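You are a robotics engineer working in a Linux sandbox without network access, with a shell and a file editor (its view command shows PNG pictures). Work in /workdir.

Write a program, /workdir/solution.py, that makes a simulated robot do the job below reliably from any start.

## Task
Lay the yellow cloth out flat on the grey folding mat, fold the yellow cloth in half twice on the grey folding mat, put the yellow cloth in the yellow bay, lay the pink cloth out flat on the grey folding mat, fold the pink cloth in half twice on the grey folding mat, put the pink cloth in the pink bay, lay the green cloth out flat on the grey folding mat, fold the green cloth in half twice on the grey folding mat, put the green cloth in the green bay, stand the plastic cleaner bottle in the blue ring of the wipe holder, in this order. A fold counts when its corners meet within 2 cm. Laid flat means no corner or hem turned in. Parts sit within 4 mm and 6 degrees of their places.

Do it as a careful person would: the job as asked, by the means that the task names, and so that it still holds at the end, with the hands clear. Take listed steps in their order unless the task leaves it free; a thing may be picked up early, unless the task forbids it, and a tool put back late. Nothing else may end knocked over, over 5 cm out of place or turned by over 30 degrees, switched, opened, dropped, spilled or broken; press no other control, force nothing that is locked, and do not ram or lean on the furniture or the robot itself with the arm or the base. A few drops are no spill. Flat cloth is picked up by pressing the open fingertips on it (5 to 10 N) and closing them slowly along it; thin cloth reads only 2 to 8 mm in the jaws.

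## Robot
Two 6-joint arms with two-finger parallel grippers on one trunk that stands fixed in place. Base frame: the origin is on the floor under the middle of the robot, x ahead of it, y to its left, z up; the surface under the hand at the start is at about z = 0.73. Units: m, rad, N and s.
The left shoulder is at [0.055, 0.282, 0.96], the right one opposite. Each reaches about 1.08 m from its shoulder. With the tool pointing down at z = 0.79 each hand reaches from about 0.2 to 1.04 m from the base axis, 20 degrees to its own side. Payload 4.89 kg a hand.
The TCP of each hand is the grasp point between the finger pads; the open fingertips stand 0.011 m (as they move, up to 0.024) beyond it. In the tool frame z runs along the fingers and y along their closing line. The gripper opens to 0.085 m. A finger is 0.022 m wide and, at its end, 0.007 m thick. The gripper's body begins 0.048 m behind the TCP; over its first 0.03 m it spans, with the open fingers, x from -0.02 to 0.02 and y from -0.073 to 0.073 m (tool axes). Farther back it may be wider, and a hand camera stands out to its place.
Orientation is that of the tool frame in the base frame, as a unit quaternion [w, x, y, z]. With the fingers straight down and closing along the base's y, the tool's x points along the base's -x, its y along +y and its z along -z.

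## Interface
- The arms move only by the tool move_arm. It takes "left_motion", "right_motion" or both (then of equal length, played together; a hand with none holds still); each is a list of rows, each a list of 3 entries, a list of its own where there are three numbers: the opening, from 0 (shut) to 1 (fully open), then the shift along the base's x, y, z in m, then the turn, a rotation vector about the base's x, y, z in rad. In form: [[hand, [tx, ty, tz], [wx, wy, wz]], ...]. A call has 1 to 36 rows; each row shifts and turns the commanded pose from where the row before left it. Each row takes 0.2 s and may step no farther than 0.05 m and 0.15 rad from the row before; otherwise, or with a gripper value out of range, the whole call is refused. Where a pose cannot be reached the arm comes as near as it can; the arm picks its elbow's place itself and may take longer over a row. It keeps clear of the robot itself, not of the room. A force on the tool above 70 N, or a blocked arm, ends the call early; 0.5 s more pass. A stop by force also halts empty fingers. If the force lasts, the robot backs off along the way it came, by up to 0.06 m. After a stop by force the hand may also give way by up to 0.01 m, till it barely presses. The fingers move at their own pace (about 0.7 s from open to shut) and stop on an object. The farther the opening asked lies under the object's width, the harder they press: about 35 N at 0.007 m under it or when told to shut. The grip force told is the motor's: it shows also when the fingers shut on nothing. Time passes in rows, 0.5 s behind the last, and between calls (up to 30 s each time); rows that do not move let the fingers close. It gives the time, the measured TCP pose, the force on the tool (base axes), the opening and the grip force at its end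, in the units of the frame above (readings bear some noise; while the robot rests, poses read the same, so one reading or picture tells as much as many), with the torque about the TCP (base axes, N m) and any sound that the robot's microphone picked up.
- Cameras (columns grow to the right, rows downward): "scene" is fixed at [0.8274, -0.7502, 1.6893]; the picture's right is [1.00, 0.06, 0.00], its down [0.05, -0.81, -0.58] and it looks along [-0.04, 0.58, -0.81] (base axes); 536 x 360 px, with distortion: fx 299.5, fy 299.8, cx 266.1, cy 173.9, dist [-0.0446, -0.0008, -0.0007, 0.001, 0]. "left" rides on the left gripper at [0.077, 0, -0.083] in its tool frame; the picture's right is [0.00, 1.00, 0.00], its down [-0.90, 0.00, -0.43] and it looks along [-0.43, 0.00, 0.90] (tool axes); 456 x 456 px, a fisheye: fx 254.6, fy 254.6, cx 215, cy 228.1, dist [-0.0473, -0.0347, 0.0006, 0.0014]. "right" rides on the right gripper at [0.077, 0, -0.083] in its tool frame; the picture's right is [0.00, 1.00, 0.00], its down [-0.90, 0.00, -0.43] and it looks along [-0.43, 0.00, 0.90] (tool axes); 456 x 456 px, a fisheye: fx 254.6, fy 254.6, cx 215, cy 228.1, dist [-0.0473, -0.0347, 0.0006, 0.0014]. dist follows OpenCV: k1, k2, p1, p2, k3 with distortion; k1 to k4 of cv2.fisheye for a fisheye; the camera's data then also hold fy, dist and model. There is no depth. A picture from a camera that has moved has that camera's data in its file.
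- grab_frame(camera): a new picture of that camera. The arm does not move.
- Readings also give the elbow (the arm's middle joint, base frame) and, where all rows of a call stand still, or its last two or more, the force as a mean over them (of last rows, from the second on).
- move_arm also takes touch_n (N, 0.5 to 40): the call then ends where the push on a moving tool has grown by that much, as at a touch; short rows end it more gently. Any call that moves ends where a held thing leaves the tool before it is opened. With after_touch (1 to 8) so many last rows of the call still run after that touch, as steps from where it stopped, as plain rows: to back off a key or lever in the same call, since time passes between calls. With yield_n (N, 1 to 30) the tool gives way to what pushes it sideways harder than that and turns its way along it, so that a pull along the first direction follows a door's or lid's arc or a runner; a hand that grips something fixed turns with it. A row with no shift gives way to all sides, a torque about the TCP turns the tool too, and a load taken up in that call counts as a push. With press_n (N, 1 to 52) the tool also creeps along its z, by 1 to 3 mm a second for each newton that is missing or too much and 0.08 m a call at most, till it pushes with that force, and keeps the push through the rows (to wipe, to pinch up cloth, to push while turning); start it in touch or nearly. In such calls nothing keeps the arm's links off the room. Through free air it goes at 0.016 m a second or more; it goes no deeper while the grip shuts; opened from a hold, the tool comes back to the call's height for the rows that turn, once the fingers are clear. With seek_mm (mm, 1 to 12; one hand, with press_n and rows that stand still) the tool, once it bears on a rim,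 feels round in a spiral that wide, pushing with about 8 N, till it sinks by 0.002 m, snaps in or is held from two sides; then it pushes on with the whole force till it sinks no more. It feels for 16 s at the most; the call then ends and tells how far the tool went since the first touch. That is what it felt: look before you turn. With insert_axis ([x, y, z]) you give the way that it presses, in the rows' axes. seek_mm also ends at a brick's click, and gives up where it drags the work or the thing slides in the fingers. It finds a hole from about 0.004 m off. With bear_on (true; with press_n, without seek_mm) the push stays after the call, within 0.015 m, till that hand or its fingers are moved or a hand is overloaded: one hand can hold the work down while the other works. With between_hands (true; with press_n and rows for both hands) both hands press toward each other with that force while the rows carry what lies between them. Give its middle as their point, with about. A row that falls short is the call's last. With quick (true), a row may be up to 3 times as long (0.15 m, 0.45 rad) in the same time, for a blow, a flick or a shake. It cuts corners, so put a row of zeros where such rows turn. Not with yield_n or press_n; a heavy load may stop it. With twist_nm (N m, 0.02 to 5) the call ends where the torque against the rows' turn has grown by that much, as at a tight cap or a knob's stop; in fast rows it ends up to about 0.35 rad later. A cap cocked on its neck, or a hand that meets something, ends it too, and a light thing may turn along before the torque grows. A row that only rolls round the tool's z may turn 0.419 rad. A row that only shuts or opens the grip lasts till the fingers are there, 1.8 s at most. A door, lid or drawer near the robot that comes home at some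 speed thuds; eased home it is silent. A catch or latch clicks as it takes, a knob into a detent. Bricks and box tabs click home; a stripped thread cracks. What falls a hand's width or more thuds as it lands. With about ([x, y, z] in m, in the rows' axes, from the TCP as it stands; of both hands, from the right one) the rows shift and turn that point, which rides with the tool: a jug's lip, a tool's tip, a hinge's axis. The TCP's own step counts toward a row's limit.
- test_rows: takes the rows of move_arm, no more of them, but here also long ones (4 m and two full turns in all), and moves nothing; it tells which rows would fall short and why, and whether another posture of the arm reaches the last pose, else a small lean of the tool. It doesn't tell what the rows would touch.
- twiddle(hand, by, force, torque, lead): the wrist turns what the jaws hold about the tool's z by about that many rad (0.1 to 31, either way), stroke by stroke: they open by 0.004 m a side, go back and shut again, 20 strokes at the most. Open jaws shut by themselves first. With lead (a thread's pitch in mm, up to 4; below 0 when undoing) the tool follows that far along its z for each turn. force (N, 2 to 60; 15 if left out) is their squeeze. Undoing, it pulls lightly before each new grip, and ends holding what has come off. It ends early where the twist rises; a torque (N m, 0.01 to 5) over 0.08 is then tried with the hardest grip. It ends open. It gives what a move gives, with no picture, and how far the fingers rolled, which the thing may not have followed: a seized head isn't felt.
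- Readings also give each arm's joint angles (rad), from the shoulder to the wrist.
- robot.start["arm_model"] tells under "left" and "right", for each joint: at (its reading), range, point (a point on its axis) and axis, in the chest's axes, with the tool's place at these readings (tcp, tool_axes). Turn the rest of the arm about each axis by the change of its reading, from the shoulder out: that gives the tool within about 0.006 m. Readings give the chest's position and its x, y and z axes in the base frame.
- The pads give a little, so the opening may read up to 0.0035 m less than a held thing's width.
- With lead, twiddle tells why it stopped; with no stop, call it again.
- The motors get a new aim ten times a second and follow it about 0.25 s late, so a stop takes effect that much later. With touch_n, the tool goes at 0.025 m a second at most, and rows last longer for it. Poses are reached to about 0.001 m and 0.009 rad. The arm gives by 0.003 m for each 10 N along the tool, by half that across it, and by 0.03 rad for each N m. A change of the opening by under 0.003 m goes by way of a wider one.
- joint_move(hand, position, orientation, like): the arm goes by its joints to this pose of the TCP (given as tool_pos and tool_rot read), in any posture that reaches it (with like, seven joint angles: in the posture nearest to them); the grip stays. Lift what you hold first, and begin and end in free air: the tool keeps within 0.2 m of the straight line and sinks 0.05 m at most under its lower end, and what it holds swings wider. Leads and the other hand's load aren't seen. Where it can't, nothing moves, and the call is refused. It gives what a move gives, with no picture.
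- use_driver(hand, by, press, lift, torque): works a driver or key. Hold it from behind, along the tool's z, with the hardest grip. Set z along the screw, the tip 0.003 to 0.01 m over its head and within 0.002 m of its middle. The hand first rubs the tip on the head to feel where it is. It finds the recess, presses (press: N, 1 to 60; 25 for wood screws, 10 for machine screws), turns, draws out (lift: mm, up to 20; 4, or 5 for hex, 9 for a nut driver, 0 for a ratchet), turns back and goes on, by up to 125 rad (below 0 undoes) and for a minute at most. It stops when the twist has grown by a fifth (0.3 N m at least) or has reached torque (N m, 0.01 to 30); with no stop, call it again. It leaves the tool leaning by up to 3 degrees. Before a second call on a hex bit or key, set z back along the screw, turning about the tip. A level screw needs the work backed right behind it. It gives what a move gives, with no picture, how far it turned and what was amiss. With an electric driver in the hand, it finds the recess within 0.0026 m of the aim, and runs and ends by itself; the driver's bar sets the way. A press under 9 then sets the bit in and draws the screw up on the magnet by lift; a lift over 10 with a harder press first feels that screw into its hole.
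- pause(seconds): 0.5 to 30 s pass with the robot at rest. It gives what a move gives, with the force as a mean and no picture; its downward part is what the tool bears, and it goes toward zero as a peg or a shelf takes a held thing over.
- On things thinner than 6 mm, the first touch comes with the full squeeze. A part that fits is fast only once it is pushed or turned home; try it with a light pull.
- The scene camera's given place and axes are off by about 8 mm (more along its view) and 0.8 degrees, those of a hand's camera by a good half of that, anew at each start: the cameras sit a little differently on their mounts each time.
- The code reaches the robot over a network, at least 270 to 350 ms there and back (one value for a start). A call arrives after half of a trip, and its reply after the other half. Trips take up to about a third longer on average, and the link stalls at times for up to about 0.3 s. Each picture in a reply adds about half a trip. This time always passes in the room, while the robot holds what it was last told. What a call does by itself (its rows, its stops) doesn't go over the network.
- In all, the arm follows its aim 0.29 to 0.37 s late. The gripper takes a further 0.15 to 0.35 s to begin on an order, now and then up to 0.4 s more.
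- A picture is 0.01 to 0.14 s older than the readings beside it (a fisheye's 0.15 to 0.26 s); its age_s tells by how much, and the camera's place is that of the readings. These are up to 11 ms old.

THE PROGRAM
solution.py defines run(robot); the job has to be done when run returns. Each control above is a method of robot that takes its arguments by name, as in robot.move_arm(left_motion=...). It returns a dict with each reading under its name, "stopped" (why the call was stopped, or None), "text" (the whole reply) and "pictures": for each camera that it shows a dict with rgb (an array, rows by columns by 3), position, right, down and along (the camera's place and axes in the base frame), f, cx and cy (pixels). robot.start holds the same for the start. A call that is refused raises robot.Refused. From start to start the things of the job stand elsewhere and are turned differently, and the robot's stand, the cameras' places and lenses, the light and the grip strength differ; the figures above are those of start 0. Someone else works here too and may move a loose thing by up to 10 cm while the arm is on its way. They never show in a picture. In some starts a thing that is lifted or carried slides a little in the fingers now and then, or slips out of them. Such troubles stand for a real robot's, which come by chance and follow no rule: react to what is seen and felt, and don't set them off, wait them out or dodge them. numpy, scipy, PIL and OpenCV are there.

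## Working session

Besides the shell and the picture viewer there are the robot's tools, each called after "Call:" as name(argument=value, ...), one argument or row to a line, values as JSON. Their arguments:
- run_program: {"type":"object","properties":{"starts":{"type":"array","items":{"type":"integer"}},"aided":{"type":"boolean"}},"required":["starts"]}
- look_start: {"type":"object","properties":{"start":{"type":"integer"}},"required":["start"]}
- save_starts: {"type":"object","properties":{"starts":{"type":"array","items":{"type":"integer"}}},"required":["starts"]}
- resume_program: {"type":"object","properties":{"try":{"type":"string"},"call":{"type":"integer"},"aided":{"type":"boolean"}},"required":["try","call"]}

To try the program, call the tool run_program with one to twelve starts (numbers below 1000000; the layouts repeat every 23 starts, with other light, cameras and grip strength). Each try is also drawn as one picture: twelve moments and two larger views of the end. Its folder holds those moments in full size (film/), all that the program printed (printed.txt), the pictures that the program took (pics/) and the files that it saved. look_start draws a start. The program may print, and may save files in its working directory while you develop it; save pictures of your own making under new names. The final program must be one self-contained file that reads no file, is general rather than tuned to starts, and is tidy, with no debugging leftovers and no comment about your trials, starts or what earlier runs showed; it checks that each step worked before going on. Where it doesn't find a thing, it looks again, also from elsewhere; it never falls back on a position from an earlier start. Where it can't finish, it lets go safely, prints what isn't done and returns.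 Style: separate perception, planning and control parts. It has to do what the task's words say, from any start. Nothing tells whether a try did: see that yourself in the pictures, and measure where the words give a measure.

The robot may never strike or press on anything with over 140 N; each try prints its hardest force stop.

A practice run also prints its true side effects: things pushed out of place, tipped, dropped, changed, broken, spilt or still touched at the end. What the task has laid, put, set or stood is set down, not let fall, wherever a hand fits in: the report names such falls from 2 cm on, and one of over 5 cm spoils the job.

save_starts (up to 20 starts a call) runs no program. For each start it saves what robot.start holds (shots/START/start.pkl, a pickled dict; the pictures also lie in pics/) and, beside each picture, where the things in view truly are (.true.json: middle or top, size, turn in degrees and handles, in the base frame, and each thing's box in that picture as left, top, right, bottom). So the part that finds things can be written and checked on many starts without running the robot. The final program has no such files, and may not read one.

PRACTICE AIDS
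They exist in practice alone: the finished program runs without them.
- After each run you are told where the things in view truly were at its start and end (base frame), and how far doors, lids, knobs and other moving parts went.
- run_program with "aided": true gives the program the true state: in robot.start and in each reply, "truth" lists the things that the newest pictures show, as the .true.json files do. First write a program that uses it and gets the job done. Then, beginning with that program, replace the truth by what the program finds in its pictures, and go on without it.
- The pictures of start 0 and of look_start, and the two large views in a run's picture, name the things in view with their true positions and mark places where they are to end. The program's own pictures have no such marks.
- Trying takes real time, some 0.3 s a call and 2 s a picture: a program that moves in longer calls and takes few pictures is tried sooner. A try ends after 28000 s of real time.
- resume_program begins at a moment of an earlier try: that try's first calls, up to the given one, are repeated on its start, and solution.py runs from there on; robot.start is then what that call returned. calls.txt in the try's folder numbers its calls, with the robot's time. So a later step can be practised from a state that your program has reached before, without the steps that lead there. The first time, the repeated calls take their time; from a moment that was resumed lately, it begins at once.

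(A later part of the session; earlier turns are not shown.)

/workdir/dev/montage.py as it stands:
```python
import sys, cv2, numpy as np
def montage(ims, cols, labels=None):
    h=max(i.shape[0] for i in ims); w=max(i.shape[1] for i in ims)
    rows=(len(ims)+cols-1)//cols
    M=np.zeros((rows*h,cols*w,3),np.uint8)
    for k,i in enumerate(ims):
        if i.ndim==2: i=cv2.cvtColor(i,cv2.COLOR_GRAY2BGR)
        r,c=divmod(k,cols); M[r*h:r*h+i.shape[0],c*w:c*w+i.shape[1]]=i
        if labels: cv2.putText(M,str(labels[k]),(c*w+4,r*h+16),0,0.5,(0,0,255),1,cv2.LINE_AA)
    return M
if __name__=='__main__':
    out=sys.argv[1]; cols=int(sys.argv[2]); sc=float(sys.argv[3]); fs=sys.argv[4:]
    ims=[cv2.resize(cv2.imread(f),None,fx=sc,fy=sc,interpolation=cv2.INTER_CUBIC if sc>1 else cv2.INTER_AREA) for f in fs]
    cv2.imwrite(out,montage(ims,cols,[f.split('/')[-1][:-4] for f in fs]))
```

Call:
run_program(
  starts=[0,1,2,3,4,6],
  aided=true,
)

```text
start 0: the program ran to its end; ended at 30 s after 15 calls; force stops 0; side effects: none; picture: runs/004_start0/film.png
truly, at the start (base frame, m): yellow cloth middle [0.764, 0.237, 0.749]; grey folding mat top [0.795, -0.055, 0.733], turned -90.0 degrees; yellow bay top [0.903, -0.335, 0.735], turned -90.0 degrees; pink cloth middle [0.939, 0.2, 0.747]; pink bay top [0.725, -0.335, 0.735], turned -90.0 degrees; green cloth middle [0.814, 0.395, 0.746]; green bay top [0.725, -0.513, 0.735], turned -90.0 degrees; plastic cleaner bottle middle [1.09, -0.19, 0.804], turned 61.0 degrees
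truly, at the end (base frame, m): yellow cloth middle [0.764, 0.237, 0.749]; grey folding mat top [0.795, -0.055, 0.733], turned -90.0 degrees; yellow bay top [0.903, -0.335, 0.735], turned -90.0 degrees; pink cloth middle [0.774, -0.092, 0.752]; pink bay top [0.725, -0.335, 0.735], turned -90.0 degrees; green cloth middle [0.814, 0.395, 0.746]; green bay top [0.725, -0.513, 0.735], turned -90.0 degrees; plastic cleaner bottle middle [1.09, -0.19, 0.804], turned 61.0 degrees
start 1797880962.6395216
{'name': 'pink cloth', 'centre': [0.939, 0.2, 0.747], 'corners': [[0.938, 0.144, 0.736], [1.024, 0.224, 0.741], [1.032, 0.277, 0.739], [0.855, 0.202, 0.743]], 'top_z': 0.784} 3 [0.8729949  0.20157155] -0.023805026185069522
t=2.6 rows=9 real=3.4 {} stop None []
    left [0.8683, 0.2, 0.8291] [-0.3, -0.7, 0.6] gap 0.0383 0.1
look 1 left  real=1.6
t=4.4 rows=2 real=3.8 {} stop None []
    left [0.8748, 0.2035, 0.7648] [-0.4, -0.1, 0.5] gap 0.0383 0.5
t=6.0 rows=1 real=8.7 {'touch_n': 4} stop stopped in row 1 (left hand): the force on the tool changed by as much as was asked; the commanded pose now lies on the row's line, as far along as the tool got []
    left [0.8758, 0.2022, 0.758] [-0.4, -0.1, 2.1] gap 0.0383 0.2
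t=10.0 rows=4 real=24.5 {'press_n': 6} stop None []
    left [0.8753, 0.203, 0.759] [-1.2, 0.6, 6.2] gap 0.0036 34.9
look 2 left  real=3.3
t=16.0 rows=23 real=29.6 {} stop None []
    left [0.7484, 0.0482, 1.1463] [0.1, -0.3, -0.3] gap 0.0036 35.2
    right [0.748, -0.2507, 0.981] [0.1, 0.2, 0.4] gap 0.0853 0.1
look 3 scene  real=3.0
{'name': 'pink cloth', 'centre': [0.787, 0.044, 1.058], 'corners': [[0.787, -0.014, 1.006], [0.869, 0.004, 1.022], [0.783, 0.114, 1.013], [0.729, 0.047, 1.122]], 'top_z': 1.14}
look 4 right  real=3.9
{'name': 'pink cloth', 'centre': [0.789, 0.045, 1.058], 'corners': [[0.793, -0.012, 1.005], [0.873, 0.006, 1.025], [0.784, 0.115, 1.013], [0.729, 0.047, 1.122]], 'top_z': 1.14}
t=18.5 rows=11 real=6.9 {'quick': True} stop None []
    left [0.7486, 0.048, 1.1833] [0.2, 0.2, -0.1] gap 0.0036 35.7
look 5 right  real=2.5
{'name': 'pink cloth', 'centre': [0.788, 0.046, 1.095], 'corners': [[0.79, -0.009, 1.041], [0.871, 0.007, 1.059], [0.785, 0.116, 1.051], [0.73, 0.046, 1.159]], 'top_z': 1.177}
t=24.7 rows=24 real=29.9 {} stop None []
    left [0.7463, -0.1443, 0.7794] [0.2, 0.3, -0.5] gap 0.0036 34.8
    right [0.6017, -0.3502, 1.0991] [0.8, 0.1, 0.1] gap 0.0853 0.1
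t=26.6 rows=2 real=9.0 {} stop None []
    left [0.7464, -0.1438, 0.7792] [0.0, 0.1, 0.7] gap 0.043 0.1
t=29.4 rows=8 real=8.9 {} stop None []
    left [0.84, -0.0169, 0.9528] [0.0, 0.4, 0.0] gap 0.043 0.0
look 6 left  real=1.4
{'name': 'pink cloth', 'centre': [0.774, -0.092, 0.752], 'corners': [[0.74, -0.158, 0.734], [0.834, -0.142, 0.741], [0.786, 0.037, 0.734], [0.736, 0.011, 0.755]], 'top_z': 0.785}
total real 140.37249207496643

start 1: the program ran to its end; ended at 24 s after 15 calls; force stops 0; side effects: none; picture: runs/004_start1/film.png
truly, at the start (base frame, m): yellow cloth middle [0.72, 0.205, 0.744]; grey folding mat top [0.795, -0.055, 0.733], turned -90.0 degrees; yellow bay top [0.903, -0.335, 0.735], turned -90.0 degrees; pink cloth middle [0.978, 0.183, 0.748]; pink bay top [0.725, -0.335, 0.735], turned -90.0 degrees; green cloth middle [0.814, 0.395, 0.746]; green bay top [0.725, -0.513, 0.735], turned -90.0 degrees; plastic cleaner bottle middle [1.058, -0.077, 0.804], turned 41.0 degrees; sample cup middle [0.88, 0.65, 1.13], turned 180.0 degrees
truly, at the end (base frame, m): yellow cloth middle [0.72, 0.205, 0.744]; grey folding mat top [0.795, -0.055, 0.733], turned -90.0 degrees; yellow bay top [0.903, -0.335, 0.735], turned -90.0 degrees; pink cloth middle [0.769, -0.014, 0.745]; pink bay top [0.725, -0.335, 0.735], turned -90.0 degrees; green cloth middle [0.814, 0.395, 0.746]; green bay top [0.725, -0.513, 0.735], turned -90.0 degrees; plastic cleaner bottle middle [1.058, -0.077, 0.804], turned 41.0 degrees
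start 1797880967.2243967
{'name': 'pink cloth', 'centre': [0.978, 0.183, 0.748], 'corners': [[0.934, 0.118, 0.731], [1.048, 0.148, 0.747], [1.054, 0.249, 0.737], [0.881, 0.228, 0.744]], 'top_z': 0.783} 0 [0.9440902  0.13290597] 0.9757267030893559
t=2.8 rows=9 real=4.0 {} stop None []
    left [0.9348, 0.1379, 0.8359] [0.7, 0.8, -0.1] gap 0.0382 0.1
look 1 left  real=1.7
t=4.7 rows=2 real=4.5 {} stop None []
    left [0.9418, 0.1333, 0.7636] [-0.6, 1.1, -0.3] gap 0.0382 0.0
t=6.4 rows=1 real=8.7 {'touch_n': 4} stop stopped in row 1 (left hand): the force on the tool changed by as much as was asked; the commanded pose now lies on the row's line, as far along as the tool got []
    left [0.9422, 0.1339, 0.7545] [-0.5, 0.5, 1.4] gap 0.0382 0.2
t=9.8 rows=4 real=16.8 {'press_n': 6} stop None []
    left [0.9431, 0.1337, 0.7558] [-1.3, -0.1, 3.8] gap 0.0025 33.7
look 2 left  real=2.9
t=11.7 rows=23 real=7.4 {} stop None []
    left [0.9401, 0.1335, 0.7985] [-0.6, -0.1, 1.2] gap 0.0025 33.4
    right [0.6915, -0.299, 0.9913] [-1.4, -0.7, 0.5] gap 0.0853 0.1
look 3 scene  real=2.7
{'name': 'pink cloth', 'centre': [0.976, 0.182, 0.751], 'corners': [[0.931, 0.12, 0.787], [1.036, 0.134, 0.74], [1.05, 0.247, 0.732], [0.88, 0.231, 0.743]], 'top_z': 0.794}
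look 4 right  real=3.3
{'name': 'pink cloth', 'centre': [0.976, 0.182, 0.751], 'corners': [[0.931, 0.12, 0.786], [1.036, 0.134, 0.741], [1.05, 0.247, 0.732], [0.88, 0.231, 0.743]], 'top_z': 0.794}
t=13.7 rows=11 real=6.1 {'quick': True} stop None []
    left [0.9372, 0.1346, 0.8354] [-0.4, 0.3, -0.2] gap 0.0025 34.1
look 5 right  real=2.5
{'name': 'pink cloth', 'centre': [0.969, 0.177, 0.76], 'corners': [[1.02, 0.112, 0.735], [1.029, 0.239, 0.732], [0.88, 0.237, 0.731], [0.928, 0.121, 0.824]], 'top_z': 0.831}
t=18.8 rows=18 real=23.9 {} stop None []
    left [0.7535, -0.1485, 0.7802] [0.3, 0.0, -0.1] gap 0.0025 34.3
    right [0.5996, -0.3507, 1.0982] [0.0, 0.4, -0.1] gap 0.0853 0.0
t=20.9 rows=2 real=5.7 {} stop None []
    left [0.7537, -0.1481, 0.7804] [0.8, 0.0, -0.2] gap 0.0424 0.0
t=23.7 rows=8 real=2.9 {} stop None []
    left [0.8482, -0.0026, 0.9698] [0.1, -1.1, 0.1] gap 0.0424 0.0
look 6 left  real=1.6
{'name': 'pink cloth', 'centre': [0.769, -0.014, 0.745], 'corners': [[0.786, -0.139, 0.734], [0.834, 0.097, 0.743], [0.723, 0.121, 0.734], [0.749, -0.164, 0.74]], 'top_z': 0.775}
total real 94.69365406036377

start 2: the program ran to its end; ended at 26 s after 15 calls; force stops 0; side effects: none; picture: runs/004_start2/film.png
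truly, at the start (base frame, m): yellow cloth middle [0.764, 0.237, 0.749]; grey folding mat top [0.795, -0.055, 0.733], turned -90.0 degrees; yellow bay top [0.903, -0.335, 0.735], turned -90.0 degrees; pink cloth middle [0.978, 0.19, 0.747]; pink bay top [0.725, -0.335, 0.735], turned -90.0 degrees; green cloth middle [0.814, 0.395, 0.746]; green bay top [0.725, -0.513, 0.735], turned -90.0 degrees; plastic cleaner bottle middle [1.098, -0.3, 0.804], turned -100.0 degrees
truly, at the end (base frame, m): yellow cloth middle [0.764, 0.237, 0.749]; grey folding mat top [0.795, -0.055, 0.733], turned -90.0 degrees; yellow bay top [0.903, -0.335, 0.735], turned -90.0 degrees; pink cloth middle [0.978, 0.19, 0.747]; pink bay top [0.725, -0.335, 0.735], turned -90.0 degrees; green cloth middle [0.814, 0.395, 0.746]; green bay top [0.725, -0.513, 0.735], turned -90.0 degrees; plastic cleaner bottle middle [1.098, -0.3, 0.804], turned -100.0 degrees
start 1797880906.3072033
{'name': 'pink cloth', 'centre': [0.978, 0.19, 0.747], 'corners': [[0.96, 0.123, 0.731], [1.1, 0.216, 0.731], [1.052, 0.26, 0.734], [0.894, 0.21, 0.738]], 'top_z': 0.787} 0 [0.96467022 0.14038359] 1.3083369269686198
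t=3.9 rows=14 real=5.2 {} stop None []
    left [0.9377, 0.1512, 0.8408] [-0.3, -0.6, -1.3] gap 0.0386 0.1
look 1 left  real=2.2
t=5.5 rows=3 real=1.7 {} stop None []
    left [0.9419, 0.1489, 0.825] [0.2, 0.4, -0.7] gap 0.0386 0.0
t=7.2 rows=3 real=2.8 {'touch_n': 4} stop None []
    left [0.9454, 0.1475, 0.8048] [0.3, 0.4, -0.6] gap 0.0386 0.1
t=9.7 rows=4 real=3.9 {'press_n': 6} stop None []
    left [0.9457, 0.1465, 0.7982] [0.8, -0.6, 0.7] gap 0.0002 20.1
look 2 left  real=1.7
t=11.3 rows=22 real=1.9 {} stop None []
    left [0.945, 0.1471, 0.8116] [0.3, -1.2, 0.8] gap 0.0002 20.6
    right [0.5327, -0.2385, 1.0364] [-0.2, 0.4, 0.5] gap 0.0852 0.1
look 3 scene  real=1.7
{'name': 'pink cloth', 'centre': [0.978, 0.19, 0.747], 'corners': [[0.96, 0.123, 0.731], [1.1, 0.216, 0.731], [1.052, 0.26, 0.734], [0.894, 0.21, 0.738]], 'top_z': 0.787}
look 4 right  real=2.4
{'name': 'pink cloth', 'centre': [0.978, 0.19, 0.747], 'corners': [[0.96, 0.123, 0.731], [1.1, 0.216, 0.731], [1.052, 0.26, 0.734], [0.894, 0.21, 0.738]], 'top_z': 0.787}
t=13.6 rows=11 real=2.2 {'quick': True} stop None []
    left [0.9437, 0.1477, 0.8364] [-0.4, -0.6, -0.5] gap 0.0002 20.7
look 5 right  real=1.9
{'name': 'pink cloth', 'centre': [0.978, 0.19, 0.747], 'corners': [[0.96, 0.123, 0.731], [1.1, 0.216, 0.731], [1.052, 0.26, 0.734], [0.894, 0.21, 0.738]], 'top_z': 0.787}
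t=19.4 rows=18 real=8.0 {} stop None []
    left [0.7482, -0.1482, 0.7773] [-0.5, -0.4, -0.2] gap 0.0002 20.2
    right [0.6012, -0.3487, 1.101] [-0.8, 0.3, -0.2] gap 0.0852 0.0
t=22.4 rows=2 real=4.1 {} stop None []
    left [0.7471, -0.1483, 0.7769] [0.3, -0.2, 0.8] gap 0.0427 0.1
t=25.0 rows=8 real=3.6 {} stop None []
    left [0.8499, -0.0023, 0.9701] [-0.3, -0.2, -0.6] gap 0.0427 0.0
look 6 left  real=2.8
{'name': 'pink cloth', 'centre': [0.978, 0.19, 0.747], 'corners': [[0.96, 0.123, 0.731], [1.1, 0.216, 0.731], [1.052, 0.26, 0.734], [0.894, 0.21, 0.738]], 'top_z': 0.787}
total real 45.907031536102295

start 3: the program ran to its end; ended at 25 s after 15 calls; force stops 0; side effects: none; picture: runs/004_start3/film.png
truly, at the start (base frame, m): yellow cloth middle [0.735, 0.182, 0.748]; grey folding mat top [0.795, -0.055, 0.733], turned -90.0 degrees; yellow bay top [0.903, -0.335, 0.735], turned -90.0 degrees; pink cloth middle [0.95, 0.228, 0.757]; pink bay top [0.725, -0.335, 0.735], turned -90.0 degrees; green cloth middle [0.814, 0.395, 0.746]; green bay top [0.725, -0.513, 0.735], turned -90.0 degrees; plastic cleaner bottle middle [1.048, -0.154, 0.804], turned -173.0 degrees
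truly, at the end (base frame, m): yellow cloth middle [0.735, 0.182, 0.748]; grey folding mat top [0.795, -0.055, 0.733], turned -90.0 degrees; yellow bay top [0.903, -0.335, 0.735], turned -90.0 degrees; pink cloth middle [0.949, 0.229, 0.756]; pink bay top [0.725, -0.335, 0.735], turned -90.0 degrees; green cloth middle [0.814, 0.395, 0.746]; green bay top [0.725, -0.513, 0.735], turned -90.0 degrees; plastic cleaner bottle middle [1.048, -0.154, 0.804], turned -173.0 degrees
start 1797880915.5378282
{'name': 'pink cloth', 'centre': [0.95, 0.228, 0.757], 'corners': [[0.916, 0.183, 0.749], [1.028, 0.248, 0.743], [1.002, 0.312, 0.731], [0.869, 0.235, 0.746]], 'top_z': 0.82} 2 [0.99252562 0.29669523] 1.016488830593345
t=4.2 rows=14 real=5.6 {} stop None []
    left [0.9701, 0.2957, 0.8393] [0.5, -1.0, -0.3] gap 0.0379 0.1
look 1 left  real=1.9
t=5.9 rows=2 real=2.0 {} stop None []
    left [0.9751, 0.2967, 0.8106] [0.3, 1.0, -0.1] gap 0.0379 0.1
t=8.1 rows=2 real=5.5 {'touch_n': 4} stop None []
    left [0.9794, 0.2973, 0.783] [0.2, -0.9, -0.2] gap 0.0379 0.1
t=10.6 rows=4 real=8.9 {'press_n': 6} stop None []
    left [0.9793, 0.2975, 0.7746] [0.3, 0.1, -0.4] gap 0.0 17.7
look 2 left  real=1.8
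t=12.3 rows=22 real=2.7 {} stop None []
    left [0.9792, 0.2971, 0.8029] [-0.7, -0.1, 0.3] gap 0.0 18.4
    right [0.5933, -0.183, 1.0067] [-0.7, 0.3, 0.2] gap 0.0852 0.0
look 3 scene  real=1.8
{'name': 'pink cloth', 'centre': [0.949, 0.229, 0.756], 'corners': [[0.916, 0.183, 0.75], [1.028, 0.248, 0.743], [1.003, 0.312, 0.731], [0.869, 0.235, 0.746]], 'top_z': 0.819}
look 4 right  real=2.2
{'name': 'pink cloth', 'centre': [0.949, 0.229, 0.756], 'corners': [[0.916, 0.183, 0.75], [1.028, 0.248, 0.743], [1.003, 0.312, 0.731], [0.869, 0.235, 0.746]], 'top_z': 0.819}
t=14.4 rows=11 real=2.1 {'quick': True} stop None []
    left [0.9775, 0.2978, 0.8271] [0.7, -0.1, 0.0] gap 0.0 17.8
look 5 right  real=2.1
{'name': 'pink cloth', 'centre': [0.949, 0.229, 0.756], 'corners': [[0.916, 0.183, 0.75], [1.028, 0.248, 0.743], [1.003, 0.312, 0.731], [0.869, 0.235, 0.746]], 'top_z': 0.819}
t=19.9 rows=20 real=8.4 {} stop None []
    left [0.7515, -0.1504, 0.783] [1.0, -0.1, 0.5] gap 0.0 17.9
    right [0.6001, -0.3507, 1.0994] [0.1, 0.6, 0.8] gap 0.0852 0.1
t=21.9 rows=2 real=3.1 {} stop None []
    left [0.7515, -0.1506, 0.7826] [0.4, 0.1, 0.1] gap 0.0424 0.0
t=24.4 rows=8 real=3.7 {} stop None []
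    left [0.8495, -0.0007, 0.9683] [-0.8, 0.0, 0.2] gap 0.0424 0.1
look 6 left  real=1.9
{'name': 'pink cloth', 'centre': [0.949, 0.229, 0.756], 'corners': [[0.916, 0.183, 0.75], [1.028, 0.248, 0.743], [1.003, 0.312, 0.731], [0.869, 0.235, 0.746]], 'top_z': 0.819}
total real 53.482561349868774

start 4: the program ran to its end; ended at 24 s after 15 calls; force stops 0; side effects: none; picture: runs/004_start4/film.png
truly, at the start (base frame, m): yellow cloth middle [0.764, 0.237, 0.749]; grey folding mat top [0.795, -0.055, 0.733], turned -90.0 degrees; yellow bay top [0.903, -0.335, 0.735], turned -90.0 degrees; pink cloth middle [0.953, 0.199, 0.751]; pink bay top [0.725, -0.335, 0.735], turned -90.0 degrees; green cloth middle [0.814, 0.395, 0.746]; green bay top [0.725, -0.513, 0.735], turned -90.0 degrees; plastic cleaner bottle middle [1.073, -0.264, 0.804], turned 43.0 degrees
truly, at the end (base frame, m): yellow cloth middle [0.764, 0.237, 0.749]; grey folding mat top [0.795, -0.055, 0.733], turned -90.0 degrees; yellow bay top [0.903, -0.335, 0.735], turned -90.0 degrees; pink cloth middle [0.953, 0.199, 0.751]; pink bay top [0.725, -0.335, 0.735], turned -90.0 degrees; green cloth middle [0.814, 0.395, 0.746]; green bay top [0.725, -0.513, 0.735], turned -90.0 degrees; plastic cleaner bottle middle [1.073, -0.264, 0.804], turned 43.0 degrees
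start 1797880909.4928339
{'name': 'pink cloth', 'centre': [0.953, 0.199, 0.751], 'corners': [[0.988, 0.141, 0.732], [1.048, 0.244, 0.743], [0.882, 0.227, 0.758], [0.872, 0.207, 0.738]], 'top_z': 0.792} 0 [0.97870003 0.15641138] -1.0278451863633036
t=3.6 rows=13 real=4.4 {} stop None []
    left [0.9413, 0.1679, 0.847] [-0.9, 0.0, 0.2] gap 0.0377 0.0
look 1 left  real=3.6
t=5.3 rows=3 real=1.7 {} stop None []
    left [0.944, 0.1667, 0.8379] [0.3, 0.7, -0.1] gap 0.0377 0.1
t=6.8 rows=3 real=2.7 {'touch_n': 4} stop None []
    left [0.9472, 0.1669, 0.8272] [-0.4, 0.1, 0.1] gap 0.0377 0.0
t=9.2 rows=4 real=3.3 {'press_n': 6} stop None []
    left [0.9465, 0.167, 0.8195] [-0.8, -0.1, -0.8] gap 0.0 16.9
look 2 left  real=1.7
t=11.0 rows=21 real=2.4 {} stop None []
    left [0.9472, 0.1663, 0.831] [-0.3, -0.3, -0.1] gap 0.0 17.0
    right [0.6314, -0.2513, 1.0295] [0.0, 1.3, -1.2] gap 0.0852 0.1
look 3 scene  real=2.0
{'name': 'pink cloth', 'centre': [0.953, 0.199, 0.751], 'corners': [[0.988, 0.141, 0.732], [1.048, 0.244, 0.743], [0.882, 0.227, 0.758], [0.872, 0.207, 0.738]], 'top_z': 0.792}
look 4 right  real=2.6
{'name': 'pink cloth', 'centre': [0.953, 0.199, 0.751], 'corners': [[0.988, 0.141, 0.732], [1.048, 0.244, 0.743], [0.882, 0.227, 0.758], [0.872, 0.207, 0.738]], 'top_z': 0.792}
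t=13.2 rows=11 real=2.5 {'quick': True} stop None []
    left [0.9456, 0.1664, 0.8563] [-0.9, 0.1, 0.8] gap 0.0 16.8
look 5 right  real=1.9
{'name': 'pink cloth', 'centre': [0.953, 0.199, 0.751], 'corners': [[0.988, 0.141, 0.732], [1.048, 0.244, 0.743], [0.882, 0.227, 0.758], [0.872, 0.207, 0.738]], 'top_z': 0.792}
t=18.5 rows=18 real=7.3 {} stop None []
    left [0.751, -0.1472, 0.7797] [-0.2, -0.8, 0.5] gap 0.0 17.4
    right [0.6007, -0.3493, 1.1007] [0.2, 0.1, 0.3] gap 0.0852 0.1
t=20.4 rows=2 real=2.8 {} stop None []
    left [0.7511, -0.1471, 0.7793] [-1.0, 0.0, 0.7] gap 0.0424 0.0
t=23.1 rows=8 real=4.1 {} stop None []
    left [0.8487, 0.0011, 0.9723] [-0.1, 0.0, -0.3] gap 0.0424 0.0
look 6 left  real=2.4
{'name': 'pink cloth', 'centre': [0.953, 0.199, 0.751], 'corners': [[0.988, 0.141, 0.732], [1.048, 0.244, 0.743], [0.882, 0.227, 0.758], [0.872, 0.207, 0.738]], 'top_z': 0.792}
total real 45.4819598197937

start 6: the program ran to its end; ended at 26 s after 15 calls; force stops 0; side effects: none; picture: runs/004_start6/film.png
truly, at the start (base frame, m): yellow cloth middle [0.764, 0.237, 0.749]; grey folding mat top [0.795, -0.055, 0.733], turned -90.0 degrees; yellow bay top [0.903, -0.335, 0.735], turned -90.0 degrees; pink cloth middle [0.958, 0.182, 0.748]; pink bay top [0.725, -0.335, 0.735], turned -90.0 degrees; green cloth middle [0.814, 0.395, 0.746]; green bay top [0.725, -0.513, 0.735], turned -90.0 degrees; plastic cleaner bottle middle [1.066, -0.302, 0.804], turned -122.0 degrees
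truly, at the end (base frame, m): yellow cloth middle [0.764, 0.237, 0.749]; grey folding mat top [0.795, -0.055, 0.733], turned -90.0 degrees; yellow bay top [0.903, -0.335, 0.735], turned -90.0 degrees; pink cloth middle [0.958, 0.182, 0.748]; pink bay top [0.725, -0.335, 0.735], turned -90.0 degrees; green cloth middle [0.814, 0.395, 0.746]; green bay top [0.725, -0.513, 0.735], turned -90.0 degrees; plastic cleaner bottle middle [1.066, -0.302, 0.804], turned -122.0 degrees
start 1797880909.8885098
{'name': 'pink cloth', 'centre': [0.958, 0.182, 0.748], 'corners': [[0.964, 0.105, 0.731], [1.043, 0.188, 0.731], [1.001, 0.237, 0.746], [0.864, 0.191, 0.743]], 'top_z': 0.789} 0 [0.96260164 0.1229456 ] -1.4930313871921643
t=3.5 rows=12 real=4.2 {} stop None []
    left [0.9315, 0.1355, 0.8496] [0.0, 1.0, -0.2] gap 0.038 0.0
look 1 left  real=2.2
t=5.4 rows=3 real=2.0 {} stop None []
    left [0.9354, 0.1328, 0.8309] [-0.2, -0.5, 0.0] gap 0.038 0.0
t=7.2 rows=3 real=3.2 {'touch_n': 4} stop None []
    left [0.9396, 0.1323, 0.8088] [0.2, 0.2, -0.2] gap 0.038 0.1
t=9.9 rows=4 real=3.7 {'press_n': 6} stop None []
    left [0.94, 0.1318, 0.8015] [0.9, -0.3, 0.9] gap 0.0002 19.2
look 2 left  real=1.8
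t=11.7 rows=21 real=2.3 {} stop None []
    left [0.9402, 0.1318, 0.8129] [0.2, 1.0, 0.1] gap 0.0002 19.4
    right [0.6918, -0.2799, 0.9909] [-0.9, 0.1, 0.1] gap 0.0849 0.1
look 3 scene  real=2.2
{'name': 'pink cloth', 'centre': [0.958, 0.182, 0.748], 'corners': [[0.964, 0.105, 0.731], [1.043, 0.188, 0.731], [1.001, 0.237, 0.746], [0.864, 0.191, 0.743]], 'top_z': 0.789}
look 4 right  real=2.8
{'name': 'pink cloth', 'centre': [0.958, 0.182, 0.748], 'corners': [[0.964, 0.105, 0.731], [1.043, 0.188, 0.731], [1.001, 0.237, 0.746], [0.864, 0.191, 0.743]], 'top_z': 0.789}
t=14.1 rows=11 real=2.4 {'quick': True} stop None []
    left [0.9383, 0.1321, 0.839] [-0.1, 0.0, 0.4] gap 0.0002 19.7
look 5 right  real=2.0
{'name': 'pink cloth', 'centre': [0.958, 0.182, 0.748], 'corners': [[0.964, 0.105, 0.731], [1.043, 0.188, 0.731], [1.001, 0.237, 0.746], [0.864, 0.191, 0.743]], 'top_z': 0.789}
t=19.4 rows=18 real=7.2 {} stop None []
    left [0.7499, -0.1525, 0.7753] [0.8, 0.0, -0.4] gap 0.0002 19.0
    right [0.5984, -0.3489, 1.0989] [-0.3, 0.5, 0.3] gap 0.0849 0.1
t=21.4 rows=2 real=2.9 {} stop None []
    left [0.7502, -0.1526, 0.7754] [-0.8, 0.8, 0.5] gap 0.0428 0.1
t=24.9 rows=8 real=4.8 {} stop None []
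    left [0.8505, 0.0012, 0.9699] [0.0, -0.3, 0.1] gap 0.0428 0.0
look 6 left  real=2.2
{'name': 'pink cloth', 'centre': [0.958, 0.182, 0.748], 'corners': [[0.964, 0.105, 0.731], [1.043, 0.188, 0.731], [1.001, 0.237, 0.746], [0.864, 0.191, 0.743]], 'top_z': 0.789}
total real 45.883100509643555
```

```bash
cd /workdir; grep -H -e '^start' -e 'total real' runs/*/printed.txt
```

```text
runs/003_start0/printed.txt:total real 101.2260069847107
runs/004_start0/printed.txt:start 1797880962.6395216
runs/004_start0/printed.txt:total real 140.37249207496643
runs/004_start1/printed.txt:start 1797880967.2243967
runs/004_start1/printed.txt:total real 94.69365406036377
runs/004_start2/printed.txt:start 1797880906.3072033
runs/004_start2/printed.txt:total real 45.907031536102295
runs/004_start3/printed.txt:start 1797880915.5378282
runs/004_start3/printed.txt:total real 53.482561349868774
runs/004_start4/printed.txt:start 1797880909.4928339
runs/004_start4/printed.txt:total real 45.4819598197937
runs/004_start6/printed.txt:start 1797880909.8885098
runs/004_start6/printed.txt:total real 45.883100509643555
```

```bash
cd /workdir; ls runs/004_start0/pics/*.png; python3 dev/montage.py view/m.png 4 1.0 $(ls runs/004_start0/pics/*.png | tail -6 | grep -v scene) $(ls runs/004_start1/pics/*.png | tail -6| grep -v scene); tail -n 3 runs/004_start2/calls.txt
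```

```text
runs/004_start0/pics/000_left.png
runs/004_start0/pics/000_right.png
runs/004_start0/pics/000_scene.png
runs/004_start0/pics/002_left.png
runs/004_start0/pics/007_left.png
runs/004_start0/pics/010_scene.png
runs/004_start0/pics/011_right.png
runs/004_start0/pics/013_right.png
runs/004_start0/pics/018_left.png
13 22.4 s move_arm
14 25.0 s move_arm
15 25.3 s grab_frame
```

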